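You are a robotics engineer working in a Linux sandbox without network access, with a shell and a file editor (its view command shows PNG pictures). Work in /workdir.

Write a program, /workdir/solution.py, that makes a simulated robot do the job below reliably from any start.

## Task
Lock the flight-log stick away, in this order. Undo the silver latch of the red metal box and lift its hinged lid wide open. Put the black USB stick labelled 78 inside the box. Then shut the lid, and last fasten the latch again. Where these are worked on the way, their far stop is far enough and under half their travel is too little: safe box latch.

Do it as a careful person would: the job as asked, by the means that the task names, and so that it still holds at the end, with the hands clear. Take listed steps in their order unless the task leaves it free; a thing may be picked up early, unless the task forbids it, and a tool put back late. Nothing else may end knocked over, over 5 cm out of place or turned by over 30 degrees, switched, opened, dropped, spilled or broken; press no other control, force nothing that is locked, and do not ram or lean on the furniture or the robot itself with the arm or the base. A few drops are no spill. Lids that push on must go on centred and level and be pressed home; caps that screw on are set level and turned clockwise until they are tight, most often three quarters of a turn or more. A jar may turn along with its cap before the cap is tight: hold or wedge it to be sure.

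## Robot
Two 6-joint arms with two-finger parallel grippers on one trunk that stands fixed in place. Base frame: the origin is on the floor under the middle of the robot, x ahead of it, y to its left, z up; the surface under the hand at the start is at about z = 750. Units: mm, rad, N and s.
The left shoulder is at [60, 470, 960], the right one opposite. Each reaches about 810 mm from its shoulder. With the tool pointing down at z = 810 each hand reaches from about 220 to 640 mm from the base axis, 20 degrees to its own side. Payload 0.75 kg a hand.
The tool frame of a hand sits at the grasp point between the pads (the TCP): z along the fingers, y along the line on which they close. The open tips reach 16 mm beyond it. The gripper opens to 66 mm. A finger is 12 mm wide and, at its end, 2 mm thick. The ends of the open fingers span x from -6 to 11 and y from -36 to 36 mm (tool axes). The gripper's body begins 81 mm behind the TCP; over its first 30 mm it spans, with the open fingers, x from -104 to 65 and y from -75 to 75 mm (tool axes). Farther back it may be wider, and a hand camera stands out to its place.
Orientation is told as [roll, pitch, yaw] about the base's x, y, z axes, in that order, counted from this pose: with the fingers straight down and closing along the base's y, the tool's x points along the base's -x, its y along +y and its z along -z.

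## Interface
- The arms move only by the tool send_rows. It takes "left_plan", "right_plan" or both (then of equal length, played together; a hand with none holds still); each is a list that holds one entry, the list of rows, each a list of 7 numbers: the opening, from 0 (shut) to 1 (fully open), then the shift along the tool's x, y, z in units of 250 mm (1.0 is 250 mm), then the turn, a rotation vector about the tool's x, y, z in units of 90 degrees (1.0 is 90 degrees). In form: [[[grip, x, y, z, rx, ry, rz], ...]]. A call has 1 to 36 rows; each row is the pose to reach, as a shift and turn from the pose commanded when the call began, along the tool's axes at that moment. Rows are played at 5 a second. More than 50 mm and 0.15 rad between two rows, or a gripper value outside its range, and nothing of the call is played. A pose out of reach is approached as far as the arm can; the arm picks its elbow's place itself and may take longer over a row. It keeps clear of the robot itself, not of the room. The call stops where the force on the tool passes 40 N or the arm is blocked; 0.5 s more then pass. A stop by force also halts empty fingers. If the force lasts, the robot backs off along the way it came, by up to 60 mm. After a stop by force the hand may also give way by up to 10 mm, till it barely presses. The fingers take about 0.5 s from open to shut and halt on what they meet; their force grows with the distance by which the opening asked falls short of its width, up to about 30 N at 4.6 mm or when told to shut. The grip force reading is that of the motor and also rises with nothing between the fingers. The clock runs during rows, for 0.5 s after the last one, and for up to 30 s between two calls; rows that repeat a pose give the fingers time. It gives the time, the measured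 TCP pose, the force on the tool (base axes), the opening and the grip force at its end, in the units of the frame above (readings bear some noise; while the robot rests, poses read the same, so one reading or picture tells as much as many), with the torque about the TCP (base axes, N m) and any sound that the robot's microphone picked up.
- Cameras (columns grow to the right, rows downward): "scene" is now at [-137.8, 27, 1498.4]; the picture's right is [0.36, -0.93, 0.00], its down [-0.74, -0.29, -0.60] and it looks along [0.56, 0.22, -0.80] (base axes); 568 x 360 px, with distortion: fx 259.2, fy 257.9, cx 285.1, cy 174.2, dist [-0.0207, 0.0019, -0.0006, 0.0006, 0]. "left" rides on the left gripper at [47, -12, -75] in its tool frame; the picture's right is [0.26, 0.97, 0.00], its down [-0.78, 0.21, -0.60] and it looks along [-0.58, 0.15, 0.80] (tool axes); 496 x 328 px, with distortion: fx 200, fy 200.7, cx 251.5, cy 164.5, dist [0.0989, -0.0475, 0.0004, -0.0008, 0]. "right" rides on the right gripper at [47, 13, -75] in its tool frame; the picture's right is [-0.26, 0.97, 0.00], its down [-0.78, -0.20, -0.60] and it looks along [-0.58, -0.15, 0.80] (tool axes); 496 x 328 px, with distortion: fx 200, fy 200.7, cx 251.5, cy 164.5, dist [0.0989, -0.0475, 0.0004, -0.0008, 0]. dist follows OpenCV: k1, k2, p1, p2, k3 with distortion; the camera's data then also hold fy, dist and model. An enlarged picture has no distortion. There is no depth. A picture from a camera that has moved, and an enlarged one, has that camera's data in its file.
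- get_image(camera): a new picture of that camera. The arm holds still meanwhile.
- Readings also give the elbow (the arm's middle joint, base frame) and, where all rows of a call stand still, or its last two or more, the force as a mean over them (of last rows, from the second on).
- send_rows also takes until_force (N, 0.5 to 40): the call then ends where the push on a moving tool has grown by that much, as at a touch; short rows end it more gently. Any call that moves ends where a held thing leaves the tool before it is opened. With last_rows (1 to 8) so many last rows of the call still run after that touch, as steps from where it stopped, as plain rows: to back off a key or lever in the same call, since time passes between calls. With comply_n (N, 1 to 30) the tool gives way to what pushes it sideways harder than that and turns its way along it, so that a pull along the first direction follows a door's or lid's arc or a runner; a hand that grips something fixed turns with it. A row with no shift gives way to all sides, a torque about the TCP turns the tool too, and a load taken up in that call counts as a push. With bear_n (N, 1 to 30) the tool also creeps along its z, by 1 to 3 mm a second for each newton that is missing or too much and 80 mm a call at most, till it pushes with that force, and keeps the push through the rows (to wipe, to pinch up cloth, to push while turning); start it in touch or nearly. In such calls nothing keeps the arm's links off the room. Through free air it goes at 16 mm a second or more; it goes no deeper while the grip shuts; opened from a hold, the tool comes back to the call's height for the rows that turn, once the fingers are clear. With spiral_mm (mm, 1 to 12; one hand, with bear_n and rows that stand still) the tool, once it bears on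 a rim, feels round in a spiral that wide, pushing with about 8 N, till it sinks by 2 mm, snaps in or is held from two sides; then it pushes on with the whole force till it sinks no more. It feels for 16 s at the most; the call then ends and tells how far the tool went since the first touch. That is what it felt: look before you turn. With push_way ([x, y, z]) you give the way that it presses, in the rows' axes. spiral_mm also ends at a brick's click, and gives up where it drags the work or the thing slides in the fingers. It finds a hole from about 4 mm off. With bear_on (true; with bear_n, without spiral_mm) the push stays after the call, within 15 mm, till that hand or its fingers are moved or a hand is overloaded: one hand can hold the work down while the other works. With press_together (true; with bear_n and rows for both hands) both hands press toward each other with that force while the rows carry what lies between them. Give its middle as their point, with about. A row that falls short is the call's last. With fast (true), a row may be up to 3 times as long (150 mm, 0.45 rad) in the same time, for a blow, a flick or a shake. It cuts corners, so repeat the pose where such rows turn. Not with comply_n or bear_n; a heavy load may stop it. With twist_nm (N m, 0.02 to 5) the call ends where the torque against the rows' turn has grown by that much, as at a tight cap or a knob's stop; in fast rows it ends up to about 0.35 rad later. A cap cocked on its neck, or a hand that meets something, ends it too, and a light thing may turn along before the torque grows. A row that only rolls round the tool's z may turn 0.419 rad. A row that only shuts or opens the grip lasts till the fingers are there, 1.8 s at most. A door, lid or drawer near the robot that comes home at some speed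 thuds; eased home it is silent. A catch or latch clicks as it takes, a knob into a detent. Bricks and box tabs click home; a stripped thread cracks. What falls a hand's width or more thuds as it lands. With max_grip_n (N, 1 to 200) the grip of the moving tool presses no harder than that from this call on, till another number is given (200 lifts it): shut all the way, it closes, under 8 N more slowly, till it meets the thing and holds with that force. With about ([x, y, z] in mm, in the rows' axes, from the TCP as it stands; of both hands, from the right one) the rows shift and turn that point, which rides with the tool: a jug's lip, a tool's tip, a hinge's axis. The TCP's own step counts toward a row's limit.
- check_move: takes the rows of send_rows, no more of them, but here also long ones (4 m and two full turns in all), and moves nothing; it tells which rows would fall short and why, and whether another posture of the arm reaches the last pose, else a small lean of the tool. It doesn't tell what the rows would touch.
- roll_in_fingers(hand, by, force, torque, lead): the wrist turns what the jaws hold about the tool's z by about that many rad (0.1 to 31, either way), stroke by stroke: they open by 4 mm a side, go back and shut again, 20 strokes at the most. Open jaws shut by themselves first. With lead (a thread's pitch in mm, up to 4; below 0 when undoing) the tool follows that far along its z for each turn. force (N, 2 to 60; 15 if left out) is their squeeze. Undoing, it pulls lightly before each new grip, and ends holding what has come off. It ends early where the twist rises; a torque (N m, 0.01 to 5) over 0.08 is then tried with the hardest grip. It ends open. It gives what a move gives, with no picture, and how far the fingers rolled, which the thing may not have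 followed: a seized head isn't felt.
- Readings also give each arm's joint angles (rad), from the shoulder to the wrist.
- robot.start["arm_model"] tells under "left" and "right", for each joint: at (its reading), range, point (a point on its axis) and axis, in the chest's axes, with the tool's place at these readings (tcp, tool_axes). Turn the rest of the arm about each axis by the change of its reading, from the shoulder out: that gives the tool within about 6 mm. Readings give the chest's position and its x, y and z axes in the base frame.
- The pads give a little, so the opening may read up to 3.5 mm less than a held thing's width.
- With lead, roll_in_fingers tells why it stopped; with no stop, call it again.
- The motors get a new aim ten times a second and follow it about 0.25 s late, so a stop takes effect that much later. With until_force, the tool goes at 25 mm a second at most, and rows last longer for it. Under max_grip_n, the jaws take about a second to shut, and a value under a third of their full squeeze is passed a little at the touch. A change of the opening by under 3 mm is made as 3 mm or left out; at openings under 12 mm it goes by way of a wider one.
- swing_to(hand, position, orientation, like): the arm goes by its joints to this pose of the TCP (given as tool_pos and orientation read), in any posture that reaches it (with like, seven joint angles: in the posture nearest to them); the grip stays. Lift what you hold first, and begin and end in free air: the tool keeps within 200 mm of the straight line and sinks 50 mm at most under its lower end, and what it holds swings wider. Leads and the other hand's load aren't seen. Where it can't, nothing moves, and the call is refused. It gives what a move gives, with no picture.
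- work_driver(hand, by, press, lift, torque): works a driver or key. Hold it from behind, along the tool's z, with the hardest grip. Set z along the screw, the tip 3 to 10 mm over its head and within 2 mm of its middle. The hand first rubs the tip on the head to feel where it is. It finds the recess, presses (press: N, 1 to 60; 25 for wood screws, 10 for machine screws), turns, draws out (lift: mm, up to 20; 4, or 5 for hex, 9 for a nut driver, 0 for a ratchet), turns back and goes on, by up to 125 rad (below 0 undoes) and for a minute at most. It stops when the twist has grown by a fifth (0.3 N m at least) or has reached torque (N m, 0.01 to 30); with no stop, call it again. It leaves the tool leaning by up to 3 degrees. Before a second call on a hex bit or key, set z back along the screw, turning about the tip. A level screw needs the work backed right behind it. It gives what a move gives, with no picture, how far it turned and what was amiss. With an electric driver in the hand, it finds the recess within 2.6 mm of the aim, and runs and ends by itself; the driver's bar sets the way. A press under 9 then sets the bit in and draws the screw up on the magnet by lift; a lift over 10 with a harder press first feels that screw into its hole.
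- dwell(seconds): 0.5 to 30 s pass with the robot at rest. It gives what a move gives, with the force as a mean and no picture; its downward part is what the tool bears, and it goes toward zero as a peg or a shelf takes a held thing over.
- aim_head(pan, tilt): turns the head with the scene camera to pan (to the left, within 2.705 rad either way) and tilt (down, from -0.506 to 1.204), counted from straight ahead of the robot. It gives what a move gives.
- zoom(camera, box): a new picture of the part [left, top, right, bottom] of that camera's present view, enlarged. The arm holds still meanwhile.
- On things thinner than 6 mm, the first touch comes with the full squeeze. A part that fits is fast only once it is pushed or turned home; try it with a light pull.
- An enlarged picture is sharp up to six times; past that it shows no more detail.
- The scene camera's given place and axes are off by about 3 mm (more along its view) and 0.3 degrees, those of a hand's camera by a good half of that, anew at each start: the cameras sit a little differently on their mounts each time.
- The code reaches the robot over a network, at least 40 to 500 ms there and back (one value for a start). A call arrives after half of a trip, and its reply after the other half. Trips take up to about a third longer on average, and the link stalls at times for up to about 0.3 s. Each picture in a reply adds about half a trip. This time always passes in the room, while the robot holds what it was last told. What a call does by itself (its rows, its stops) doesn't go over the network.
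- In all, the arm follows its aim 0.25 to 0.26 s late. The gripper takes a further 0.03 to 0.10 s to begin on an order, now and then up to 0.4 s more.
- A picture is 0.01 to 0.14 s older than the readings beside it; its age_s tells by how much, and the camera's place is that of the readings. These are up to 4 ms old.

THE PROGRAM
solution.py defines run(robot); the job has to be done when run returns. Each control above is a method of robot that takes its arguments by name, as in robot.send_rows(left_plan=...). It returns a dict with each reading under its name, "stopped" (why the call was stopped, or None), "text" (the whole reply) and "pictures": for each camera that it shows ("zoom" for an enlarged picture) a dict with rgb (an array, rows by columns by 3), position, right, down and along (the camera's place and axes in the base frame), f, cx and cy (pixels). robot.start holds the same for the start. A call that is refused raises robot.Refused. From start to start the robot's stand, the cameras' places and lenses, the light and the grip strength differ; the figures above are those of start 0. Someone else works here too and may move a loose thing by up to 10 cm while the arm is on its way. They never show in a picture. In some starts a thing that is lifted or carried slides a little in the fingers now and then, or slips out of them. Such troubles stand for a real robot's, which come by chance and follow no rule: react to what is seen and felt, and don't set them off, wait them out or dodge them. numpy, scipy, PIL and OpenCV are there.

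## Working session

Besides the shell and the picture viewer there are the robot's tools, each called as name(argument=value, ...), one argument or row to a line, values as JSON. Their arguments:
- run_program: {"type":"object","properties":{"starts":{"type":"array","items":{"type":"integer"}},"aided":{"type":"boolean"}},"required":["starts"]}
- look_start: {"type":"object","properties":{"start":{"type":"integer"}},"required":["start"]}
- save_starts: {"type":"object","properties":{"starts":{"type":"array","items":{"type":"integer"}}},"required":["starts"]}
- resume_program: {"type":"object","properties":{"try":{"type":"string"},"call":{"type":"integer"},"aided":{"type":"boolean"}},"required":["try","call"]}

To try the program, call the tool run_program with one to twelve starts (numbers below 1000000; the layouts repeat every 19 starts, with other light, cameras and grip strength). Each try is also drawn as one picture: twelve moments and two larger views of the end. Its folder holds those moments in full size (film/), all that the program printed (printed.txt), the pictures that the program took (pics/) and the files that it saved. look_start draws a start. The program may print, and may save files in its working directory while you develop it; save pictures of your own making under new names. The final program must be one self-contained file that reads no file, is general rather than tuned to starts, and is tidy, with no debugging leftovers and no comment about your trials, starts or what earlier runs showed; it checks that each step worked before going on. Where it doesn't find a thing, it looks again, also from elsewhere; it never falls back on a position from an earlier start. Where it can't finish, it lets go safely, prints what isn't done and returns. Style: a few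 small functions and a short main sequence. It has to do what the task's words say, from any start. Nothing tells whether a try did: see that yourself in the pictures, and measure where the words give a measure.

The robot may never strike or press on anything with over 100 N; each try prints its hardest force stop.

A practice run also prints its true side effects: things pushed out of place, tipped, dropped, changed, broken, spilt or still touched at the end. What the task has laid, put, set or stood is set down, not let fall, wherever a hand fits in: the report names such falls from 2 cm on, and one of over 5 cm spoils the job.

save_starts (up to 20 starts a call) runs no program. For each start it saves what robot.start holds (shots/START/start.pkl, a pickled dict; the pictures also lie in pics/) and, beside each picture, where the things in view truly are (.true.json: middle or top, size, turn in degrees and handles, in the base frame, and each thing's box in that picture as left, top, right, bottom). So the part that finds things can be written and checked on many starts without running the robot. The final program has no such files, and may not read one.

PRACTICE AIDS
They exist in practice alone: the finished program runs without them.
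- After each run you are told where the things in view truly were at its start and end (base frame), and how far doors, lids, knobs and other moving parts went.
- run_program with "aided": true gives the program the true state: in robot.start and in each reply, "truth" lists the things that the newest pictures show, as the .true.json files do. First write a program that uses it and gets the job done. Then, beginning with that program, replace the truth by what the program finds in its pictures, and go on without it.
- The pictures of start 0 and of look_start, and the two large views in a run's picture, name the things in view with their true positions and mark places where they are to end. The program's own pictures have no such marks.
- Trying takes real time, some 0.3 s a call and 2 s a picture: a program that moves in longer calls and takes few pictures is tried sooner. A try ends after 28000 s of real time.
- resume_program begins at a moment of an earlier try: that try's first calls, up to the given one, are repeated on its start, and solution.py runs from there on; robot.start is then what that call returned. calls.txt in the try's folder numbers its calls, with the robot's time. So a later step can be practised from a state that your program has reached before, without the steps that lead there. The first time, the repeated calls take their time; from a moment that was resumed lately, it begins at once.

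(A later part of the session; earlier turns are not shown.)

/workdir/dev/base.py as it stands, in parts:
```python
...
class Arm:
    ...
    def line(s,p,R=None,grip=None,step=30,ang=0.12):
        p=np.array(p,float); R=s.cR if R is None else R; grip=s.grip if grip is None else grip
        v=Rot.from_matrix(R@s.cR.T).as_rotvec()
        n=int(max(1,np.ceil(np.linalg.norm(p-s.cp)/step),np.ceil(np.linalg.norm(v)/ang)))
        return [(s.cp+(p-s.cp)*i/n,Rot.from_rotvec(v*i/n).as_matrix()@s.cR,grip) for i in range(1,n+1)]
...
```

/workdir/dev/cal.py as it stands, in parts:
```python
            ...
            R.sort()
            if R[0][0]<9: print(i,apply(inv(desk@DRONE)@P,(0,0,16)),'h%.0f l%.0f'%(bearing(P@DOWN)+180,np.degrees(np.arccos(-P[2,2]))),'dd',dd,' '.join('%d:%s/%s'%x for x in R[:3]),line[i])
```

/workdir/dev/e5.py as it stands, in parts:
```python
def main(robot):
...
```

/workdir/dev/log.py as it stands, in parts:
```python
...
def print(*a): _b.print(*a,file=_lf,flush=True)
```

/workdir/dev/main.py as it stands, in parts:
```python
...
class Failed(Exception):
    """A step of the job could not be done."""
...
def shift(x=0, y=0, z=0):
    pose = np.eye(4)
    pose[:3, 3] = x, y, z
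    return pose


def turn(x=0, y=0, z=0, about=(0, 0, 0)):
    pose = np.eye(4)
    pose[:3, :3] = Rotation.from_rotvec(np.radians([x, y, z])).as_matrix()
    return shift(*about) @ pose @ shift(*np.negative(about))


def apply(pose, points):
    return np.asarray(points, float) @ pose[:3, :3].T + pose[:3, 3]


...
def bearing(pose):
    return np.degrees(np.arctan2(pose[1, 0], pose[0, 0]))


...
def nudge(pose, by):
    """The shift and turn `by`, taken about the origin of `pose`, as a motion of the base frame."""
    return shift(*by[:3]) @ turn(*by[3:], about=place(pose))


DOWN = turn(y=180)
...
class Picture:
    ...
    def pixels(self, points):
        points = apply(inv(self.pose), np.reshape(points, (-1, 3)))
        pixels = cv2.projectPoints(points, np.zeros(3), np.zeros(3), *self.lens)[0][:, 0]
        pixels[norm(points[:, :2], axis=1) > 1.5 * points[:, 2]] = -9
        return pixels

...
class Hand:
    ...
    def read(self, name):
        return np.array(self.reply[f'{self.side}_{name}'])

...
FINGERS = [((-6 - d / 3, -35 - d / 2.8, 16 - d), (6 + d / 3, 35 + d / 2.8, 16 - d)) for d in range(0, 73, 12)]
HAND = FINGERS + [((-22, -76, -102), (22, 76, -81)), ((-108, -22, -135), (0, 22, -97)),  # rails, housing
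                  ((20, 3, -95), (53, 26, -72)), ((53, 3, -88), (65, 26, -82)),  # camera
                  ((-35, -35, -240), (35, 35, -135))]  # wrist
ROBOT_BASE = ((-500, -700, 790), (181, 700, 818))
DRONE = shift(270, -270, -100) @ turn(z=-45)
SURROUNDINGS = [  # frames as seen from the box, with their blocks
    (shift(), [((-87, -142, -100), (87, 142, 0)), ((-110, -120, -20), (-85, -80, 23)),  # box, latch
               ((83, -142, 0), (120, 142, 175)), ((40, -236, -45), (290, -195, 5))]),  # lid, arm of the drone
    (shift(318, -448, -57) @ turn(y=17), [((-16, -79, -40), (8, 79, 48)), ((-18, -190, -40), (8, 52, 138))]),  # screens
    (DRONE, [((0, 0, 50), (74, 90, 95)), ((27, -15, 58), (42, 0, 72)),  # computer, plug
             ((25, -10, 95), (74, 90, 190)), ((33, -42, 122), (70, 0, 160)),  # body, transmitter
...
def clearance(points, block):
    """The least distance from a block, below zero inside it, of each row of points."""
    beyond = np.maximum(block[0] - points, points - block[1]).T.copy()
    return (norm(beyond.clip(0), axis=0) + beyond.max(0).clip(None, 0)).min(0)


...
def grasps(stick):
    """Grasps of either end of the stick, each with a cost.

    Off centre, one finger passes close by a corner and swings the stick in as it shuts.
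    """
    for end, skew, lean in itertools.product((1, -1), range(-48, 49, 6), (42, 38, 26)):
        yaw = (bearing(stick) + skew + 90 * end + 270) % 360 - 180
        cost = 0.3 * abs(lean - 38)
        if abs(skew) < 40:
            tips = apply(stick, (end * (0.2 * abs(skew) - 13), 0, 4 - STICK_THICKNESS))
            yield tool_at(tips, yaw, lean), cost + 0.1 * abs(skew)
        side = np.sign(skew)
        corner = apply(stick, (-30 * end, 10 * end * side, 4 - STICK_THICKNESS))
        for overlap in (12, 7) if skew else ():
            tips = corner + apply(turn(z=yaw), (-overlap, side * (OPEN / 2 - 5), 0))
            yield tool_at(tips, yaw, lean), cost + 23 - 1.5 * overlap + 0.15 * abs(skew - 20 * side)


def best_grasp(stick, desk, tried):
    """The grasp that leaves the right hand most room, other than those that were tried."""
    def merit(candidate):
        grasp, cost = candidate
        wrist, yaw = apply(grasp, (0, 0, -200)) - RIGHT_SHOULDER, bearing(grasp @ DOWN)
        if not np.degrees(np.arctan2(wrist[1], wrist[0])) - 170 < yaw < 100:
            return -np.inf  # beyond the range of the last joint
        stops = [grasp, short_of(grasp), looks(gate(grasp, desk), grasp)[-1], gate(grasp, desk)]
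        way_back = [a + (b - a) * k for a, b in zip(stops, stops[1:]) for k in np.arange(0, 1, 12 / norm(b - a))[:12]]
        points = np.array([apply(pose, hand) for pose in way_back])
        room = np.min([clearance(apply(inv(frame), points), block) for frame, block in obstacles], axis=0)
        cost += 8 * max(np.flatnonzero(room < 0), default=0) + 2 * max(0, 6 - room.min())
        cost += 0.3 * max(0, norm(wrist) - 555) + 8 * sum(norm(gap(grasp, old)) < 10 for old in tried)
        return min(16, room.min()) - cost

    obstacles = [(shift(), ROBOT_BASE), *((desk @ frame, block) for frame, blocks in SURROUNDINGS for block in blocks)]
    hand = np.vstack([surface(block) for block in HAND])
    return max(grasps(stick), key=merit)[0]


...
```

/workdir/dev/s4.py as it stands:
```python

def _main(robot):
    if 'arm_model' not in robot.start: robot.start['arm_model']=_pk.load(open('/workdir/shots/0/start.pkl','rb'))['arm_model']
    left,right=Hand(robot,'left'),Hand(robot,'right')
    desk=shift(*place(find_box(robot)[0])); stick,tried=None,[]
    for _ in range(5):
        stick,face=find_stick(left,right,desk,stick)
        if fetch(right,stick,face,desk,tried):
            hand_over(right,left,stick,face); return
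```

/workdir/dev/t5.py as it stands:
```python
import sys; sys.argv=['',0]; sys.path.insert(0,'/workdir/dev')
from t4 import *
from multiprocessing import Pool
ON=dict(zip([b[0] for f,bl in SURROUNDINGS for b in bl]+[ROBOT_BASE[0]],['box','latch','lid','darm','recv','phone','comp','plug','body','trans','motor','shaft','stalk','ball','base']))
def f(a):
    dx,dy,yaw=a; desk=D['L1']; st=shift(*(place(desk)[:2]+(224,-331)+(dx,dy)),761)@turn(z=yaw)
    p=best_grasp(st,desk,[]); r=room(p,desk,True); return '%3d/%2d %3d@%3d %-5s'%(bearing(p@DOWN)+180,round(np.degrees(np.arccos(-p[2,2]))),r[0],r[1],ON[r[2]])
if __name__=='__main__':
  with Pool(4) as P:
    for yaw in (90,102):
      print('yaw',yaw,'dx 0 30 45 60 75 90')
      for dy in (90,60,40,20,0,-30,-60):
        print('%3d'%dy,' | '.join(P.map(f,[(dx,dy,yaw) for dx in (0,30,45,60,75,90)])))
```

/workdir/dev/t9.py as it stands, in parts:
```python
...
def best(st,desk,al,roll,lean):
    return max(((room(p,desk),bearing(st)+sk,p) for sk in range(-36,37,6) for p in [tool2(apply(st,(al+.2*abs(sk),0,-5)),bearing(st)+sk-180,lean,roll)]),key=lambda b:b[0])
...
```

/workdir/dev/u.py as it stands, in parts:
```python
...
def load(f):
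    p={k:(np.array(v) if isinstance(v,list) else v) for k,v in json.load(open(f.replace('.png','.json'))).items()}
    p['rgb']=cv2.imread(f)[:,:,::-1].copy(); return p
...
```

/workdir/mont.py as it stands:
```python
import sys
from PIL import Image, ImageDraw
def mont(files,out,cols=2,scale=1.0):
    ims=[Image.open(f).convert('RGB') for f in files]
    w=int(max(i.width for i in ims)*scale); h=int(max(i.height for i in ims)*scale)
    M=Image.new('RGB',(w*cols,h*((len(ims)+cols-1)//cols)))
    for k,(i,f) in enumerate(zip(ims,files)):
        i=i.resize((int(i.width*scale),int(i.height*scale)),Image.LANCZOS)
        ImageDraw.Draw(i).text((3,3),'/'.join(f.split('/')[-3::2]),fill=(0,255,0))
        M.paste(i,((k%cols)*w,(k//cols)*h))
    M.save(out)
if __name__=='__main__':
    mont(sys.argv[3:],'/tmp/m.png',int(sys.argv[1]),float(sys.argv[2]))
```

```bash
cd /workdir; python3 - <<'E'
s=open('dev/main.py').read()
def rep(a,b):
    global s
    assert s.count(a)==1,(s.count(a),a)
    s=s.replace(a,b)
rep("SURROUNDINGS = [  # frames as seen from the box, with their blocks\n","""SCREENS = (shift(318, -448, -57) @ turn(y=17), [((-12, -75, -40), (8, 75, 44)), ((-12, -190, -40), (8, 48, 134))])
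SURROUNDINGS = [  # frames as seen from the box, with their blocks
    SCREENS,
""")
rep("    (shift(318, -448, -57) @ turn(y=17), [((-16, -79, -40), (8, 79, 48)), ((-18, -190, -40), (8, 52, 138))]),  # screens\n","")
rep("range(-48, 49, 6)","range(-60, 61, 6)")
rep("for overlap in (12, 7) if skew else ():","for overlap in (12, 6) if skew else ():")
rep("cost + 23 - 1.5 * overlap + 0.15 * abs(skew - 20 * side)","cost + 17 - overlap + 0.15 * abs(skew - 20 * side)")
rep("""        room = np.min([clearance(apply(inv(frame), points), block) for frame, block in obstacles], axis=0)
""","""        rooms = np.array([clearance(apply(inv(frame), points), block) for frame, block in obstacles])
        room = rooms.min(0)
        if rooms[:len(SCREENS[1])].min() < 0 or room.min() < -15:
            return -np.inf  # the screens tip over at a touch
""")
rep("""    obstacles = [(shift(), ROBOT_BASE), *((desk @ frame, block) for frame, blocks in SURROUNDINGS for block in blocks)]
""","""    obstacles = [(desk @ frame, block) for frame, blocks in SURROUNDINGS for block in blocks] + [(shift(), ROBOT_BASE)]
""")
open('dev/main.py','w').write(s)
s=open('dev/t5.py').read()
s=s.replace("['box','latch','lid','darm','recv','phone',","['recv','phone','box','latch','lid','darm',").replace("(0,30,45,60,75,90)","(45,60,75,90)").replace("Pool(4)","Pool(2)").replace("(90,60,40,20,0,-30,-60)","(60,40,20,0,-30,-60)")
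open('dev/t5.py','w').write(s)
s=open('dev/cal.py').read()
s=s.replace("['box','latch','lid','darm','recv','phone',","['recv','phone','box','latch','lid','darm',")
open('dev/cal.py','w').write(s)
E
export OMP_NUM_THREADS=1 OPENBLAS_NUM_THREADS=1; time python3 dev/t5.py
```

```text
yaw 90 dx 0 30 45 60 75 90
 60  48/42   4@ -3 plug  |  48/42  -6@ -6 trans |  54/42 -10@ -6 trans |  30/42 -21@ -3 body 
 40  72/42  -2@ -2 stalk |  65/42  -5@ -3 trans |  48/42  -7@ -5 stalk |  30/42 -14@ -3 body 
 20  65/42   5@ -3 stalk |  60/42   0@ -3 recv  |  30/42  -7@ -2 trans |  30/42  -8@ -1 trans
  0  65/38   8@ -3 stalk |  42/42   0@ -3 recv  |  30/42  -8@ -3 recv  |  30/42 -10@ -2 recv 
-30  72/38   4@ -3 recv  |  30/42 -10@ -3 recv  |  30/42 -10@ -6 recv  |  30/42 -10@ -5 recv 
-60  72/38   4@ -3 phone |  30/42 -10@ -3 phone |  30/42 -10@ -6 phone |  30/42 -10@ -5 phone
yaw 102 dx 0 30 45 60 75 90
 60  48/42   2@ -3 plug  |  48/42  -8@ -6 trans |  48/42 -13@ -5 trans |  42/42 -24@ -3 body 
 40  65/42  -4@ -3 trans |  60/42  -6@ -2 trans |  48/42  -8@ -1 trans |  42/42 -15@ -5 trans
 20  72/42   3@ -3 phone |  54/42   0@ -3 trans |  42/42  -7@ -2 trans |  42/42 -10@ -2 recv 
  0  48/42   6@ -3 recv  |  42/42  -4@ -3 recv  |  42/42 -10@ -3 recv  |  42/42 -10@ -3 phone
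-30  72/38   0@ -3 recv  |  42/42 -10@ -2 recv  |  42/42 -10@ -6 recv  |  42/42 -10@-49 recv 
-60  72/38   0@ -3 phone |  42/42 -10@ -2 phone |  42/42 -10@ -6 phone |  42/42 -10@-48 phone
real	0m59.417s
user	1m21.005s
sys	0m31.203s
```

```bash
cd /workdir; python3 - <<'E'
s=open('dev/main.py').read()
def rep(a,b):
    global s
    assert s.count(a)==1,(s.count(a),a)
    s=s.replace(a,b)
rep("""    return max(grasps(stick), key=merit)[0]
""","""    best = max(grasps(stick), key=merit)
    if merit(best) == -np.inf:
        raise Failed('the stick lies where the hand cannot get at it')
    return best[0]
""")
open('dev/main.py','w').write(s)
E
sed -i "s/for _ in range(5)/for _ in range(6)/" dev/s4.py; cat dev/main.py dev/dbg.py dev/s4.py > solution.py
```

```text
(no output)
```

resume_program(
  try="011_start7",
  call=66,
  aided=true,
)

```text
start 7: the program ran to its end; ended at 172 s after 69 calls; force stops 1, the hardest at 40 N; side effects: usb stick is still touched; picture: runs/026_start7/film.png
truly, at the start (base frame, mm): safe box latch middle [227.0, 130.0, 861.0], turned to 0.0 degrees (shut 0.0, open 90.0); safe box lid middle [318.0, 220.0, 853.0], turned to -0.0 degrees (shut 0.0, open 100.0); usb stick middle [544.0, -105.0, 758.0], turned -4.0 degrees; battery safe box middle [309.0, 220.0, 802.0], turned -90.0 degrees; aisle side propeller middle [551.0, -490.0, 870.0], turned -90.0 degrees; aisle side small motor middle [557.0, -506.0, 857.0], turned to 0.0 degrees (shut 0.0, open 360.0); blue parts tray middle [495.0, 370.0, 759.0], turned -90.0 degrees; propeller nut middle [359.0, -3.0, 907.0], turned -90.0 degrees; yellow parts tray middle [495.0, 230.0, 759.0], turned -90.0 degrees
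truly, at the end (base frame, mm): safe box latch middle [219.0, 124.0, 861.0], turned to 90.0 degrees (shut 0.0, open 90.0); safe box lid middle [424.0, 220.0, 938.0], turned to 100.0 degrees (shut 0.0, open 100.0); usb stick middle [272.0, -172.0, 820.0], turned 36.0 degrees; aisle side heavy motor middle [386.0, 4.0, 864.0], turned to -0.0 degrees (shut 0.0, open 360.0); aisle side propeller middle [551.0, -490.0, 870.0], turned -90.0 degrees; phone middle [630.0, -376.0, 828.0], turned -93.0 degrees; receiver power button middle [640.0, -289.0, 825.0], slid to -0.0 (shut 0.0, open 1.0); receiver search button middle [636.0, -290.0, 811.0], slid to -0.0 (shut 0.0, open 1.0); receiver band button middle [632.0, -290.0, 798.0], slid to -0.0 (shut 0.0, open 1.0); receiver channel button middle [627.0, -290.0, 784.0], slid to -0.0 (shut 0.0, open 1.0); receiver record button middle [623.0, -290.0, 771.0], slid to -0.0 (shut 0.0, open 1.0); marker sheet middle [617.0, -337.0, 753.0], its own corners [[577.0, -160.0, 753.0], [463.0, -434.0, 753.0], [657.0, -515.0, 753.0], [771.0, -240.0, 753.0]], 100% lying open; inner whip aerial middle [662.0, -269.0, 875.0], turned to -0.0 degrees (shut 0.0, open 75.0); video receiver middle [638.0, -228.0, 793.0], turned -89.0 degrees; outer whip aerial middle [661.0, -192.0, 877.0], turned to -0.0 degrees (shut 0.0, open 75.0); phone stand middle [665.0, -378.0, 784.0], turned to 44.0 degrees (shut 0.0, open 44.0)
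truly, parts that move: safe box latch turns from 0 (shut) to 90 (open) degrees: 0 at the start, 0 to 90 on the way, 90 at the end; safe box lid turns from 0 (shut) to 100 (open) degrees: -0 at the start, -0 to 100 on the way, 100 at the end; aisle side small motor turns from 0 (shut) to 360 (open) degrees: 0 at the start, 0 to 0 on the way, 0 at the end; aisle side heavy motor turns from 0 (shut) to 360 (open) degrees: -0 at the start, -0 to -0 on the way, -0 at the end; receiver search button slides from 0 (shut) to 1 (open) mm: -0 at the start, -0 to -0 on the way, -0 at the end; receiver band button slides from 0 (shut) to 1 (open) mm: -0 at the start, -0 to -0 on the way, -0 at the end; receiver power button slides from 0 (shut) to 1 (open) mm: -0 at the start, -0 to -0 on the way, -0 at the end; receiver channel button slides from 0 (shut) to 1 (open) mm: -0 at the start, -0 to -0 on the way, -0 at the end
```

resume_program(
  try="011_start13",
  call=65,
  aided=true,
)

```text
start 13: the program ran to its end; ended at 249 s after 99 calls; force stops 6, the hardest at 47 N; side effects: none; picture: runs/027_start13/film.png
truly, at the start (base frame, mm): safe box latch middle [227.0, 130.0, 861.0], turned to 0.0 degrees (shut 0.0, open 90.0); safe box lid middle [318.0, 220.0, 853.0], turned to -0.0 degrees (shut 0.0, open 100.0); usb stick middle [544.0, -105.0, 758.0], turned -4.0 degrees; aisle side propeller middle [551.0, -490.0, 870.0], turned -90.0 degrees; aisle side small motor middle [557.0, -506.0, 857.0], turned to 0.0 degrees (shut 0.0, open 360.0); battery safe box middle [309.0, 220.0, 802.0], turned -90.0 degrees; propeller nut middle [359.0, -3.0, 907.0], turned -90.0 degrees
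truly, at the end (base frame, mm): safe box latch middle [222.0, 126.0, 861.0], turned to 90.0 degrees (shut 0.0, open 90.0); safe box lid middle [427.0, 221.0, 938.0], turned to 100.0 degrees (shut 0.0, open 100.0); usb stick middle [606.0, -45.0, 758.0], turned -4.0 degrees; battery safe box top [321.0, 221.0, 753.0], turned -90.0 degrees; propeller nut middle [380.0, 19.0, 907.0], turned -92.0 degrees; aisle side heavy motor middle [380.0, 19.0, 860.0], turned to -0.0 degrees (shut 0.0, open 360.0); receiver band button middle [632.0, -289.0, 798.0], slid to -0.0 (shut 0.0, open 1.0); receiver channel button middle [628.0, -290.0, 784.0], slid to -0.0 (shut 0.0, open 1.0); receiver record button middle [623.0, -290.0, 771.0], slid to -0.0 (shut 0.0, open 1.0); video receiver middle [639.0, -228.0, 793.0], turned -89.0 degrees; marker sheet middle [617.0, -337.0, 753.0], its own corners [[577.0, -160.0, 753.0], [463.0, -434.0, 753.0], [657.0, -515.0, 753.0], [771.0, -240.0, 753.0]], 100% lying open; phone middle [631.0, -376.0, 828.0], turned -93.0 degrees; inner whip aerial middle [662.0, -269.0, 875.0], turned to -0.0 degrees (shut 0.0, open 75.0); aisle side propeller middle [551.0, -490.0, 870.0], turned -90.0 degrees; aisle side small motor middle [557.0, -506.0, 857.0], turned to 0.0 degrees (shut 0.0, open 360.0); outer whip aerial middle [661.0, -192.0, 877.0], turned to -0.0 degrees (shut 0.0, open 75.0)
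truly, parts that move: safe box latch turns from 0 (shut) to 90 (open) degrees: 0 at the start, 0 to 90 on the way, 90 at the end; safe box lid turns from 0 (shut) to 100 (open) degrees: -0 at the start, -0 to 100 on the way, 100 at the end; aisle side small motor turns from 0 (shut) to 360 (open) degrees: 0 at the start, 0 to 0 on the way, 0 at the end; aisle side heavy motor turns from 0 (shut) to 360 (open) degrees: -0 at the start, -0 to -0 on the way, -0 at the end; receiver search button slides from 0 (shut) to 1 (open) mm: -0 at the start, -0 to -0 on the way, -0 at the end; receiver band button slides from 0 (shut) to 1 (open) mm: -0 at the start, -0 to -0 on the way, -0 at the end; receiver power button slides from 0 (shut) to 1 (open) mm: -0 at the start, -0 to -0 on the way, -0 at the end; receiver channel button slides from 0 (shut) to 1 (open) mm: -0 at the start, -0 to -0 on the way, -0 at the end
```

```bash
cd /workdir; sed -i 's/if R\[0\]\[0\]<9/if R[0][0]<14/' dev/cal.py; grep -v "TRUE\|fit \[" runs/026_start7/log.txt | cut -c1-130 | head -48;  python3 dev/cal.py 320,220 026_start7; echo;  grep best_g runs/027_start13/log.txt | cut -c1-130; python3 dev/cal.py 320,220 027_start13
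```

```text
  3     find_box [319.5 218.6 850.    0.4] lid 100.0 (0.1s)
  5     find_face lab [607.7 -89.3 761.  102.1] (0.9s)
  5     best_grasp [607.  -93.3 756. ] in stick [-3.8  1.6 -5. ] head 48 lean 42 (1.5s)
  6 r 87.9 n25 [ 302. -254.  905.] e [ 2.2 -2.4  5.3] 1.5 F [ 4 -1  2] w 66.0 
  7 r 91.0 n12 [ 521. -153.  814.] e [-1.2 -4.  -3. ] 0.4 F [-10  -7   7] w 66.0 
  8 r 92.0 n2 [ 521. -147.  816.] e [-0.4  1.9 -0.8] 0.2 F [-12  -9   6] w 66.0 
 10     find_face lab [597.9 -93.6 761.  102.8] (0.1s)
 10     true_up [10.  -1.1  1.7  2.2  0.8  0.9] (0.0s)
 11 r 93.3 n2 [ 552. -135.  807.] e [-0.4  0.2  1. ] 0.6 F [-11  -8   7] w 66.0 
 13     find_face lab [609.6 -88.5 761.  102. ] (0.1s)
 13     true_up [ 8.9 -1.2 -1.5  2.8  0.1  1. ] (0.0s)
 14 r 94.5 n2 [ 580. -123.  792.] e [-1.6 -2.  -3.4] 0.5 F [-19  -9  10] w 66.0 
 15 r 95.5 n2 [ 579. -122.  791.] e [-2.6 -0.8 -3.9] 1.1 F [-24 -12   9] w 66.0 
 16 r 96.5 n2 [ 582. -122.  793.] e [-0.1 -0.8 -2.3] 0.5 F [-9 -5 -7] w 66.0 
 18     find_face lab [611.8 -85.2 761.  101.6] (0.1s)
 18     true_up [ 5.1 -1.9 -9.1  3.9 -3.6  0.8] (0.0s)
 18     close_in 3 (0.5s)
 19 r 97.8 n2 [ 589. -113.  780.] e [4.  4.6 7.2] 1.1 F [-31 -18   6] w 66.0 
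 20 r 98.8 n2 [ 588. -118.  775.] e [ 2.5 -0.   1.9] 0.4 F [0 0 2] w 66.0 
 21 r 99.8 n2 [ 586. -118.  772.] e [ 1.3 -0.4 -0.4] 0.2 F [14  7 -3] w 66.0 
 22 r 101.1 n4 [ 595. -108.  769.] e [-5.  -7.   0.7] 0.4 F [ 4  2 -2] w 66.0 stopped in row 4 (right hand): the force on the tool
 23 r 102.7 n5 [ 596. -107.  768.] e [ 1.5  1.4 -0.4] 0.6 F [-13  -8   5] w 66.0 
 24 r 107.2 n3 [ 599. -105.  770.] e [2.5 2.  2.3] 0.8 F [-3  0  5] w 0.0 
 25 r 108.8 n3 [ 598. -105.  770.] e [-0.7  0.  -0.4] 0.3 F [-11  -6   3] w 65.8 
 26 r 109.9 n3 [ 585. -124.  776.] e [ 1.9 -2.7  1.3] 0.5 F [19 11 -9] w 65.8 
 27 r 110.9 n2 [ 582. -121.  796.] e [-0.3 -0.4  0.8] 0.3 F [17  9 -9] w 65.8 
 28 r 114.7 n15 [ 294. -252.  888.] e [ -5.7  -0.2 -12.4] 0.5 F [ 9 10 -4] w 65.8 
 28     fetch False (2.1s)
 29 r 115.8 n3 [ 292. -251.  939.] e [-1.5  0.2 -1.3] 0.6 F [ -1   1 -11] w 65.8 
 30 r 121.5 n25 [ 277. -452. 1114.] e [-2.6 -2.3 -6.5] 1.4 F [  0   1 -10] w 65.8 
 32     find_face lab [601.8 -77.5 761.  101.1] (0.9s)
 32     best_grasp [596.5 -85.5 756. ] in stick [-6.8  6.8 -5. ] head 59 lean 42 (1.4s)
 33 r 129.1 n23 [ 302. -254.  900.] e [ 2.4 -2.4  0.4] 1.7 F [2 0 7] w 65.8 
 34 r 132.1 n12 [ 516. -149.  814.] e [-1.3 -2.3 -4. ] 0.4 F [-13  -6   5] w 65.8 
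 35 r 133.0 n2 [ 519. -146.  817.] e [ 1.1  0.5 -0.4] 0.3 F [-5 -2 -5] w 65.8 
 37     find_face lab [607.7 -72.6 761.  100.3] (0.1s)
 37     true_up [ 6.9 -2.2 -5.4  2.7  1.1  0.9] (0.0s)
 38 r 134.3 n2 [ 548. -131.  808.] e [0.3 0.9 1.6] 0.2 F [-13  -7   7] w 65.8 
 40     find_face lab [600.4 -79.7 761.  100.8] (0.1s)
 40     true_up [ 8.6 -1.5  0.8  1.6  3.   0.9] (0.0s)
 41 r 135.5 n2 [ 579. -119.  796.] e [ 1.3 -1.9  0.7] 0.5 F [-12  -6   7] w 65.8 
 43     find_face lab [601.9 -77.8 761.  101.2] (0.1s)
 43     true_up [ 8.5 -1.4  0.9  1.5  2.8  0.9] (0.0s)
 43     close_in 3 (0.4s)
 44 r 136.9 n3 [ 580. -111.  773.] e [0.4 2.2 0. ] 0.5 F [-15  -9   6] w 65.8 
 45 r 137.9 n2 [ 580. -112.  775.] e [0.  1.2 1.8] 0.3 F [ 14   8 -12] w 65.8 
 46 r 138.8 n2 [ 581. -115.  774.] e [ 0.9 -1.4  1.5] 0.2 F [ 2  2 -1] w 65.8 
 47 r 139.8 n2 [ 578. -114.  769.] e [-1.4 -0.4 -4.3] 0.5 F [-12  -6   7] w 65.8 
14 [ 44. -47.  31.] h48 l48 dd [1. 1.] 9:stalk/cam2 13:recv/f12 26:phone/f24  e [-1.6 -2.  -3.4]F [-19  -9  10]
15 [ 42. -47.  30.] h48 l47 dd [1. 1.] 8:stalk/cam2 15:recv/f12 27:phone/f24  e [-2.6 -0.8 -3.9]F [-24 -12   9]
16 [ 44. -45.  32.] h48 l48 dd [3. 1.] 8:stalk/cam2 13:recv/f12 25:phone/f36  e [-0.1 -0.8 -2.3]F [-9 -5 -7]
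19 [ 43. -34.  18.] h48 l43 dd [21. 11.] 8:recv/f36 15:stalk/cam2 20:phone/f48  e [4.  4.6 7.2]F [-31 -18   6]
20 [ 46. -39.  13.] h48 l42 dd [20. 11.] 6:recv/f12 18:phone/f36 19:stalk/cam2  e [ 2.5 -0.   1.9]F [0 0 2]
21 [ 45. -40.  11.] h48 l42 dd [20. 11.] 6:recv/f12 18:phone/f36 21:stalk/cam2  e [ 1.3 -0.4 -0.4]F [14  7 -3]
22 [ 44. -27.   7.] h48 l42 dd [27. 15.] 2:recv/f36 14:phone/rails 19:stalk/cam2  e [-5.  -7.   0.7]F [ 4  2 -2] STOP
23 [ 44. -25.   6.] h48 l42 dd [27. 15.] 1:recv/f36 13:phone/rails 18:stalk/cam2  e [ 1.5  1.4 -0.4]F [-13  -8   5]
24 [ 44. -22.   9.] h49 l43 dd [27. 15.] 2:recv/f36 12:phone/rails 15:stalk/cam2  e [2.5 2.  2.3]F [-3  0  5]
25 [ 44. -22.   8.] h49 l43 dd [27. 15.] 3:recv/f36 12:phone/rails 15:stalk/cam2  e [-0.7  0.  -0.4]F [-11  -6   3]
26 [ 49. -45.  15.] h49 l43 dd [27. 15.] 5:recv/f24 18:phone/f36 31:stalk/cam2  e [ 1.9 -2.7  1.3]F [19 11 -9]
44 [ 34. -40.  11.] h59 l42 dd [27. 15.] 10:recv/f24 16:phone/rails 23:stalk/cam2  e [0.4 2.2 0. ]F [-15  -9   6]
45 [ 34. -41.  13.] h59 l42 dd [27. 15.] 10:recv/f24 17:phone/rails 22:stalk/cam2  e [0.  1.2 1.8]F [ 14   8 -12]
46 [ 37. -42.  13.] h59 l42 dd [27. 15.] 9:recv/f24 16:phone/rails 24:stalk/cam2  e [ 0.9 -1.4  1.5]F [ 2  2 -1]
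47 [ 34. -43.   7.] h59 l42 dd [27. 15.] 10:recv/f24 16:phone/rails 27:stalk/cam2  e [-1.4 -0.4 -4.3]F [-12  -6   7]
48 [ 29. -20.   7.] h60 l42 dd [27. 15.] 4:recv/f48 7:phone/rails 9:stalk/cam2  e [-0.1  0.4  0.7]F [-18  -9   7]
49 [ 29. -18.   7.] h60 l42 dd [27. 15.] 3:recv/f48 6:phone/rails 8:stalk/cam2  e [ 1.2  1.5 -0.2]F [-12  -8   9]
50 [ 26. -17.   6.] h59 l43 dd [27. 15.] 4:recv/rails 7:stalk/cam2 8:phone/rails  e [-1.2  3.6 -0.3]F [-4 -2  6]
51 [ 37. -39.  10.] h60 l42 dd [27. 15.] 7:recv/f24 13:phone/rails 23:stalk/cam2  e [ 2.6 -4.9 -1.3]F [ 15   8 -11]

  5     best_grasp [604.4 -56.5 756. ] in stick [-3.8  5.6 -5. ] head 49 lean 42 (1.6s)
 25     best_grasp [596.3 -65.3 756. ] in stick [-13.1  13.1  -5. ] head 62 lean 42 (1.6s)
 43     best_grasp [609.9 -60.1 756. ] in stick [-7. -0. -5.] head 56 lean 42 (1.5s)
 57     best_grasp [604.7 -56.5 756. ] in stick [-3.8  5.6 -5. ] head 50 lean 38 (1.4s)
 73     best_grasp [596.5 -65.2 756. ] in stick [-13.1  13.1  -5. ] head 62 lean 42 (1.3s)
 90     best_grasp [610.1 -60.  756. ] in stick [-7. -0. -5.] head 56 lean 42 (1.4s)
11 [ 10. -53.  45.] h49 l48 dd [0. 0.] 4:stalk/cam2 32:plug/f0 38:trans/cam2  e [ 0.2 -1.1 -0. ]F [-10  -7   7]
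14 [ 13. -20.  38.] h49 l48 dd [9. 7.] -5:stalk/cam2 16:trans/cam2 17:plug/f12  e [-2.6  1.9  3.9]F [-27 -15  17]
15 [ 14. -17.  37.] h50 l48 dd [12.  8.] -3:stalk/cam2 17:plug/f12 17:trans/cam  e [0.1 3.9 3. ]F [-25 -14  20]
16 [ 14. -18.  35.] h51 l48 dd [13.  8.] -1:stalk/cam2 18:trans/cam2 19:plug/f12  e [-0.5  2.8  0.7]F [-1  2  6]
19 [ 14. -16.  33.] h50 l46 dd [21.  8.] 4:stalk/cam2 18:trans/cam2 23:plug/f12  e [-2.1  1.2 20.7]F [ 9  5 -4] STOP
20 [ 19. -17.  49.] h49 l49 dd [21.  8.] -1:stalk/cam2 17:plug/f0 24:trans/f60  e [ 3.4 -0.2 14.1]F [ 14   8 -11]
34 [ 22. -31.  34.] h62 l48 dd [21.  8.] 3:stalk/cam2 20:recv/f36 23:phone/rails  e [-0.8  0.5  0. ]F [-13  -8   6]
37 [ 22. -27.  22.] h61 l43 dd [21.  8.] -2:stalk/cam2 15:recv/f48 16:trans/cam2  e [ 0.5 -0.  11. ]F [2 0 3] STOP
38 [ 25. -27.  44.] h62 l49 dd [21.  8.] -3:stalk/cam2 19:recv/f36 22:plug/f0  e [3.6 0.6 9.5]F [ 17   9 -10]
52 [ 24. -22.  38.] h55 l47 dd [22.  8.] -4:stalk/cam2 20:recv/f36 23:trans/cam2  e [-4.1 -1.7  3.5]F [-7 -5  5] STOP
65 [ 17. -18.  36.] h50 l44 dd [22.  9.] 1:stalk/cam2 16:trans/cam2 24:plug/f12  e [ 0.3 -0.3 -0.1]F [-13  -7   6]
68 [ 17. -15.  35.] h48 l42 dd [22.  9.] -1:stalk/cam2 10:trans/cam2 22:plug/f12  e [ 0.3 -0.2 23.2]F [4 1 2] STOP
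81 [ 21. -31.  34.] h62 l48 dd [22.  9.] 5:stalk/cam2 21:recv/f36 25:phone/rails  e [-1.6  1.  -0.1]F [-13  -6   6]
84 [ 23. -27.  22.] h61 l43 dd [22.  9.] -1:stalk/cam2 14:recv/f48 16:phone/rails  e [ 1.1 -0.8 10.7]F [5 3 3] STOP
85 [ 25. -28.  44.] h63 l48 dd [22.  9.] -2:stalk/cam2 20:recv/f36 24:plug/f0  e [2.8 0.1 9.8]F [17  9 -9]
98 [ 25. -21.  37.] h55 l48 dd [22.  9.] -3:stalk/cam2 19:recv/f36 24:phone/rails  e [-2.8 -1.4  2.9]F [-4 -4  4] STOP
```

```bash
cd /workdir; ls runs/027_start13/pics | grep right.png | tr '\n' ' '; ls runs/026_start7/pics | grep right.png | tr '\n' ' '; a=($(ls runs/027_start13/pics/*right.png)); b=($(ls runs/026_start7/pics/*right.png)); python3 mont.py 3 1.25 ${a[2]} ${a[5]} ${a[10]} ${b[1]} ${b[2]} ${b[5]}
```

```text
091_right.png 095_right.png 100_right.png 115_right.png 118_right.png 122_right.png 136_right.png 139_right.png 151_right.png 154_right.png 157_right.png 169_right.png 172_right.png 175_right.png 187_right.png 191_right.png 091_right.png 095_right.png 100_right.png 124_right.png 127_right.png 130_right.png 
```

View /tmp/m.png

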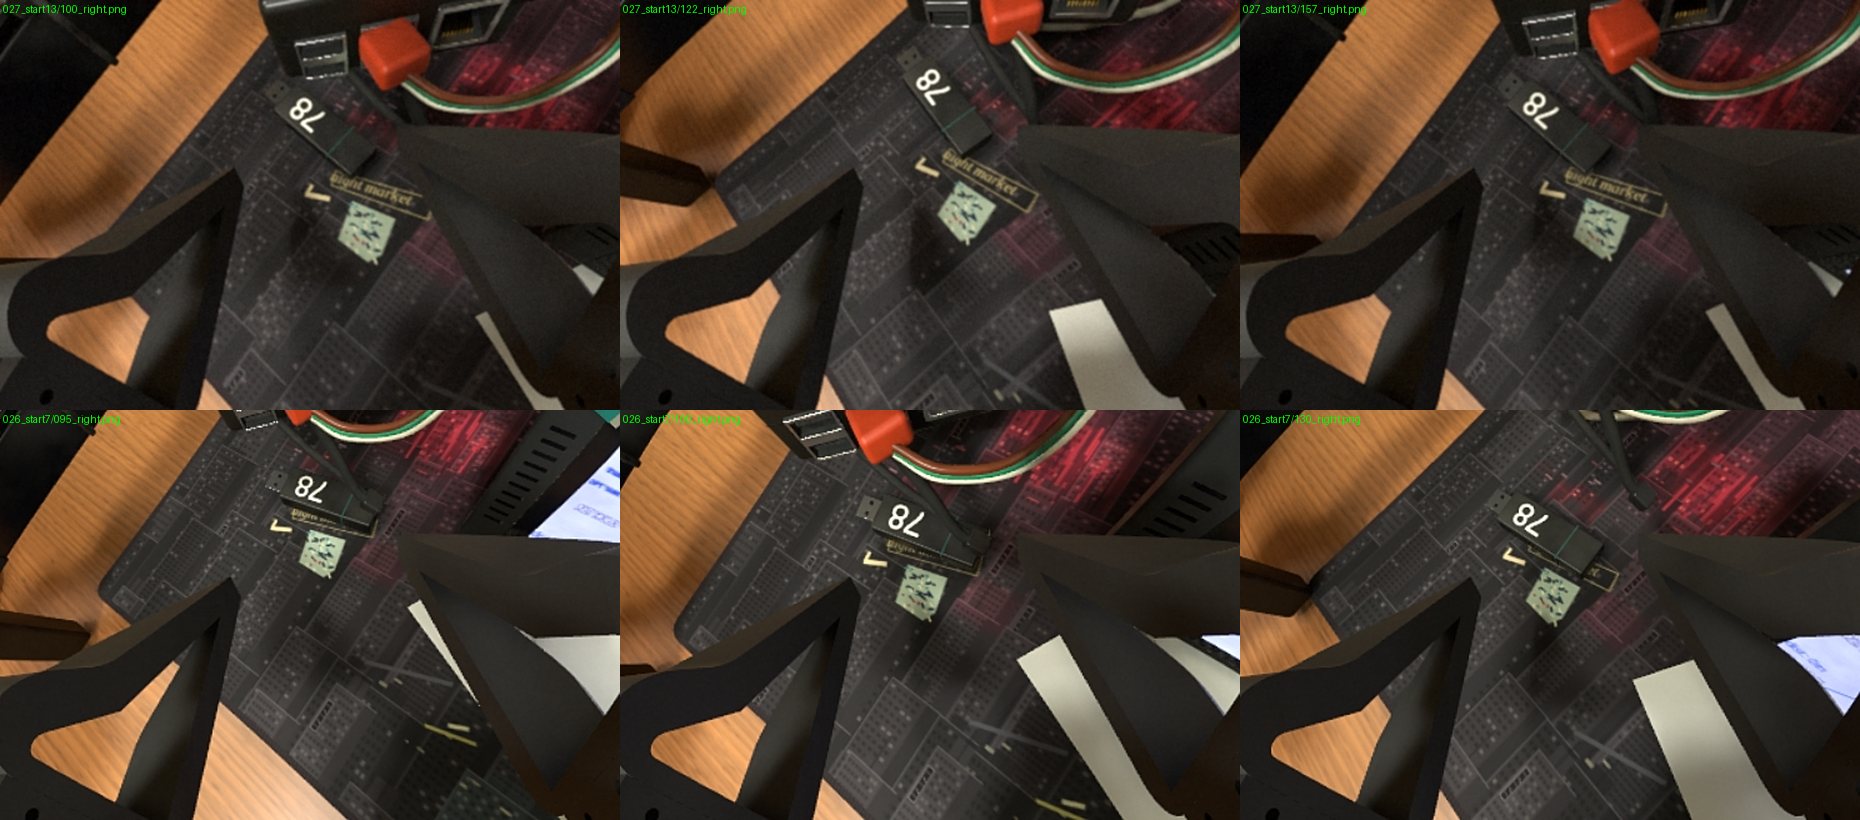

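```bash
cd /workdir; cat > dev/vox.py <<'E'
"""right-hand poses in the (displaced) stack frame, with contact flags -> /tmp/poses.pkl"""
import sys,re,pickle; sys.path.insert(0,'/workdir/dev')
from main import *
np.set_printoptions(suppress=True,linewidth=200,precision=0)
OUT=[]
for r in sys.argv[1:]:
    L=pickle.load(open('runs/%s/log.pkl'%r,'rb')); err=np.zeros(6); errs={}; line={}; est={}
    for l in open('runs/%s/log.txt'%r):
        m=re.match(r'\s*(\d+)\s+true_up \[(.*?)\]',l)
        if m: errs[int(m[1])]=np.array(m[2].split(),float)
        m=re.match(r'\s*(\d+)\s+find_face lab \[(.*?)\]',l)
        if m: est[int(m[1])]=np.array(m[2].split(),float)
        m=re.match(r'\s*(\d+) r .* e \[(.*?)\].*F \[(.*?)\].*',l)
        if m: line[int(m[1])]=(np.array(m[2].split(),float),np.array(m[3].split(),float),'passed its limit' in l)
    T={}; side='right'; bias=np.zeros(2); last=None; H=[]
    for n,kw,rep in L:
        for t in rep.get('truth',[]):
            if t['name']=='heavy drone' and 'first' not in T: T['first']=np.array(t['centre'][:2])
    if 'first' not in T: print(r,'no drone'); continue
    lay=min([(370,170),(320,220),(320,170)],key=lambda c:norm(T['first']-c-(400,-195))); c0=np.add(lay,(400,-195)); n0=np.add(lay,(39,-223)); c,nn=c0,n0
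    for i,(n,kw,rep) in enumerate(L):
        cp,got=c,False
        for t in rep.get('truth',[]):
            if t['name']=='heavy drone': c=np.array(t['centre'][:2])
            if t['name'] in('propeller nut','aisle side heavy motor'): nn=np.array(t['centre'][:2]); got=True
            if t['name']=='usb stick': a=np.radians(t['yaw']+90); st=np.array(t['centre'][:2])-6*np.array([np.cos(a),np.sin(a)])*np.sign(np.sin(a))
        if not got: nn=nn+c-cp
        if 'camera' in kw: side=kw['camera']
        if i in est and side=='scene': bias=est[i][:2]-st
        if i in errs and side=='right': err=errs[i]-np.r_[bias,0,0,0,0]
        if i in line and err.any():
            rd=shift(*rep['right_tool_pos'])@turn(*np.degrees(Rotation.from_euler('xyz',rep['right_orientation']).as_rotvec()))@DOWN
            rot=np.degrees(np.arctan2(*(c-nn)[::-1])-np.arctan2(*(c0-n0)[::-1]))
            F=shift(*c-c0)@turn(z=rot,about=(*c0,0))@shift(*lay,850)@DRONE; P=inv(F)@nudge(rd,err)@rd; tips=apply(P,(0,0,16))
            moved=norm(c-cp); e,f,stop=line[i]
            if tips[1]>-90 and tips[2]<110 and -80<tips[0]<110:
                OUT.append((r,i,P,moved,stop,e,f))
                if moved>1.5 or stop or norm(e)>12: print(r,i,tips,'h%.0f l%.0f'%(bearing(P@DOWN)+135,np.degrees(np.arccos(-P[2,2]))),'moved %.0f'%moved,'STOP'*stop,'e',e,'F',f)
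pickle.dump(OUT,open('/tmp/poses.pkl','wb')); print(len(OUT))
E
python3 dev/vox.py 016_start7 017_start7 018_start7 021_start2 022_start7 023_start13 024_start7 025_start13 026_start7 027_start13 020_start2 020_start7 020_start13 020_start17
```

```text
016_start7 13 [ 23. -75.  92.] h75 l39 moved 13  e [ 18. -21.  22.] F [-27. -23.   4.]
016_start7 35 [ -3. -83.   2.] h51 l40 moved 0  e [  8.   8. -14.] F [15. 12. -4.]
016_start7 75 [  8. -84.  50.] h76 l38 moved 0  e [-6. 10.  1.] F [-19.  -9.   3.]
021_start2 20 [-12. -11.   2.] h44 l42 moved 1 STOP e [-4.  1. -4.] F [ 7.  4. -3.]
023_start13 49 [ 11. -59.  63.] h49 l43 moved 0  e [ 3.  2. 12.] F [-16.  -9.   4.]
023_start13 57 [  8. -45.   7.] h48 l42 moved 4 STOP e [-13. -14.   1.] F [11.  6. -3.]
023_start13 75 [  4. -51.  64.] h49 l43 moved 0  e [ 4.  0. 14.] F [-14. -11.   3.]
023_start13 83 [ -7. -27.   3.] h49 l42 moved 2 STOP e [-11.  -5.  -2.] F [20. 12. -4.]
024_start7 18 [ 55. -33.  32.] h74 l43 moved 0  e [ 6.  4. 21.] F [-21.  -9.  18.]
024_start7 35 [ 35. -66.  26.] h60 l41 moved 16  e [-5. -3. -8.] F [-30. -15.   6.]
024_start7 36 [ 34. -66.  26.] h58 l41 moved 2  e [-3. -2. -8.] F [-32. -17.  -1.]
024_start7 37 [ 33. -66.  27.] h58 l41 moved 2  e [-1. -2. -7.] F [ -8.  -5. -10.]
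024_start7 41 [ 33. -64.  25.] h58 l43 moved 7  e [ 5. -0. 13.] F [-33. -20.   3.]
024_start7 42 [ 30. -62.  23.] h59 l43 moved 1  e [ 5.  4. 11.] F [-22. -13.   4.]
024_start7 45 [ 25. -50.   5.] h56 l41 moved 0 STOP e [-2. -2. -1.] F [-3. -2.  1.]
025_start13 19 [  9. -37.  47.] h48 l42 moved 1 STOP e [-12.  -8.  12.] F [-3. -2.  4.]
025_start13 32 [  6. -52.  57.] h50 l43 moved 0  e [ 4.  0. 12.] F [-15.  -8.   4.]
025_start13 36 [  5. -47.  26.] h49 l41 moved 12 STOP e [-13.  -4.  -8.] F [16. 11. -7.]
025_start13 53 [ 13. -45.  36.] h62 l42 moved 4  e [-2. -0.  2.] F [-30. -16.  11.]
025_start13 56 [ 12. -47.  39.] h64 l41 moved 3 STOP e [-4. -2. 28.] F [7. 6. 2.]
025_start13 77 [  8. -39.  27.] h52 l42 moved 3 STOP e [-0.  2. 16.] F [5. 4. 0.]
025_start13 98 [ 12. -47.  29.] h64 l42 moved 0 STOP e [-2.  0. 18.] F [-6. -4.  5.]
026_start7 16 [ 38. -49.  32.] h47 l48 moved 2  e [-0. -1. -2.] F [-9. -5. -7.]
026_start7 19 [ 28. -58.  18.] h47 l43 moved 21  e [4. 5. 7.] F [-31. -18.   6.]
026_start7 22 [ 28. -58.   7.] h47 l42 moved 8 STOP e [-5. -7.  1.] F [ 4.  2. -2.]
027_start13 14 [  7. -33.  38.] h49 l48 moved 11  e [-3.  2.  4.] F [-27. -15.  17.]
027_start13 15 [  7. -33.  37.] h50 l48 moved 3  e [0. 4. 3.] F [-25. -14.  20.]
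027_start13 19 [  7. -40.  33.] h52 l46 moved 8 STOP e [-2.  1. 21.] F [ 9.  5. -4.]
027_start13 20 [ 12. -41.  49.] h51 l49 moved 0  e [ 3. -0. 14.] F [ 14.   8. -11.]
027_start13 37 [ 15. -50.  22.] h63 l43 moved 0 STOP e [ 0. -0. 11.] F [2. 0. 3.]
027_start13 52 [ 17. -46.  38.] h57 l47 moved 1 STOP e [-4. -2.  4.] F [-7. -5.  5.]
027_start13 68 [  9. -40.  35.] h50 l42 moved 0 STOP e [ 0. -0. 23.] F [4. 1. 2.]
027_start13 84 [ 16. -52.  22.] h63 l43 moved 0 STOP e [ 1. -1. 11.] F [5. 3. 3.]
027_start13 98 [ 18. -46.  37.] h57 l48 moved 0 STOP e [-3. -1.  3.] F [-4. -4.  4.]
148
```

```bash
cd /workdir; cat > dev/vox2.py <<'E'
import sys,pickle; sys.path.insert(0,'/workdir/dev')
from main import *
np.set_printoptions(suppress=True,linewidth=200,precision=0)
O=pickle.load(open('/tmp/poses.pkl','rb'))
B=[]
for d in range(0,97,6):
    for s in (1,-1):
        a,b=sorted((s*33,s*(35+min(d,72)/2.8))); w=min(6+d/3,29 if d<80 else 22); B.append(((-w,a,10-d),(w,b,16-d)))
B+=HAND[len(FINGERS):]; NM=['fin']*(len(B)-5)+['rails','housing','cam','cam2','wrist']
G=np.array(list(itertools.product(range(0,110,4),range(-130,20,4),range(6,200,4))),float)
def sd(p,b):
    q=np.maximum(b[0]-p,p-b[1]); return norm(q.clip(0),axis=1)+q.max(1).clip(None,0)
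O=[o for o in O if not o[0].startswith(('016','017','018'))]
DD=np.array([np.min([sd(apply(inv(o[2]),G),np.array(b)) for b in B],axis=0) for o in O])
ok=np.sort(DD,axis=0)[1]>-3
C=[k for k,o in enumerate(O) if (o[3]>=2 or o[4] and norm(o[5])>8) and o[:2]!=('024_start7',18)]
left=set(C)
while left:
    ks=sorted(left); sc=sum(np.exp(-(DD[k].clip(0)/(8 if O[k][4] else 4))**2) for k in ks)*ok; j=sc.argmax()
    if sc[j]<0.5: break
    near=G[sc>0.85*sc[j]]; hit=[k for k in ks if DD[k,j]<(10 if O[k][4] else 5)]
    print('best',G[j],'score %.1f'%sc[j],'spread',near.min(0),near.max(0),len(near))
    for k in hit: print('    ',O[k][0][:3],O[k][1],'%.0f'%DD[k,j],apply(inv(O[k][2]),G[j]))
    left-=set(hit)
print([O[k][:2] for k in left])
for p in ((55,-42,34),(53,-70,142),(52,-49,134),(53,-70,130)):
    j=norm(G-p,axis=1).argmin(); print(p,[(O[k][0][:3],O[k][1],round(DD[k,j])) for k in np.argsort(DD[:,j])[:14]])
E
python3 dev/vox2.py
```

```text
best [ 72. -86.  78.] score 20.0 spread [  68. -106.   66.] [ 80. -74. 102.] 75
     023 57 0 [ 15.  61. -68.]
     023 83 -3 [  2.  73. -84.]
     024 35 2 [ 13.  31. -42.]
     024 36 1 [ 13.  32. -42.]
     024 37 0 [ 13.  33. -41.]
     024 41 -1 [ 15.  34. -43.]
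     025 19 3 [-18.  59. -44.]
     025 36 3 [  1.  63. -54.]
     025 53 -3 [-14.  44. -53.]
     025 56 -1 [-17.  44. -51.]
     025 77 -2 [ -6.  57. -58.]
     025 98 -2 [ -9.  43. -58.]
     026 16 1 [  8.  32. -44.]
     026 19 -3 [ 19.  44. -47.]
     026 22 -1 [ 26.  43. -57.]
     027 14 2 [ -9.  61. -54.]
     027 15 1 [ -8.  59. -55.]
     027 19 1 [ -4.  60. -54.]
     027 37 -1 [  0.  42. -61.]
     027 68 -2 [ -9.  57. -52.]
     027 84 -2 [  2.  42. -60.]
[]
(55, -42, 34) [('027', 37, 2), ('027', 84, 2), ('026', 50, 3), ('027', 98, 3), ('026', 49, 4), ('027', 52, 4), ('025', 98, 4), ('023', 60, 5), ('023', 59, 5), ('025', 53, 5), ('023', 58, 5), ('026', 48, 5), ('025', 95, 5), ('023', 56, 6)]
(53, -70, 142) [('027', 38, 2), ('025', 53, 3), ('027', 52, 3), ('025', 95, 3), ('025', 98, 3), ('027', 98, 4), ('025', 56, 4), ('027', 84, 4), ('025', 99, 4), ('027', 37, 5), ('027', 85, 5), ('026', 15, 7), ('027', 34, 7), ('024', 36, 7)]
(52, -49, 134) [('025', 53, 10), ('025', 98, 11), ('027', 37, 12), ('025', 95, 12), ('025', 56, 12), ('027', 84, 12), ('024', 18, 13), ('025', 99, 14), ('024', 14, 15), ('027', 68, 15), ('025', 74, 15), ('024', 19, 16), ('024', 45, 16), ('024', 46, 17)]
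(53, -70, 130) [('027', 84, 1), ('027', 37, 1), ('023', 75, 2), ('027', 98, 2), ('027', 52, 2), ('025', 19, 2), ('025', 53, 3), ('025', 95, 3), ('025', 98, 3), ('021', 12, 4), ('025', 56, 4), ('026', 24, 4), ('025', 99, 4), ('026', 25, 5)]
```

```bash
cd /workdir; cat > dev/pj.py <<'E'
import sys,pickle; sys.path.insert(0,'/workdir/dev')
from main import *
F=shift(320,220,850)@DRONE; pts=apply(F,[(72,-86,78),(55,-42,34),(53,-70,142),(52,-49,134)])
ims=[]
for r,i,err in (('026_start7',9,[5,0,0,2.5,0.5,1]),('026_start7',12,[5,0,0,2.5,0.5,1]),('027_start13',9,[1,-1,0,1.5,-1,0]),('026_start7',5,None)):
    L=pickle.load(open('runs/%s/log.pkl'%r,'rb'))
    while 'camera' not in L[i][1]: i+=1
    rep=L[i][2]; p=Picture(rep) if err is None else Picture(rep,nudge(shift(*rep['right_tool_pos']),np.array(err)))
    k=1.8*496/p.rgb.shape[1]; im=cv2.resize(np.uint8(255*(p.rgb[...,::-1]/255)**0.6),None,fx=k,fy=k,interpolation=cv2.INTER_CUBIC)
    for q,c in zip(p.pixels(pts),((0,255,255),(0,255,0),(255,0,255),(255,255,0))): cv2.circle(im,tuple(np.int32(q*k)),12,c,1)
    ims.append(cv2.copyMakeBorder(im,0,600-im.shape[0],0,900-im.shape[1],0))
cv2.imwrite('/tmp/m.png',np.vstack([np.hstack(ims[:2]),np.hstack(ims[2:])]))
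E
python3 dev/pj.py
```

```text
Traceback (most recent call last):
  File "/workdir/dev/pj.py", line 8, in <module>
    rep=L[i][2]; p=Picture(rep) if err is None else Picture(rep,nudge(shift(*rep['right_tool_pos']),np.array(err)))
                                                                             ~~~^^^^^^^^^^^^^^^^^^
KeyError: 'right_tool_pos'
```

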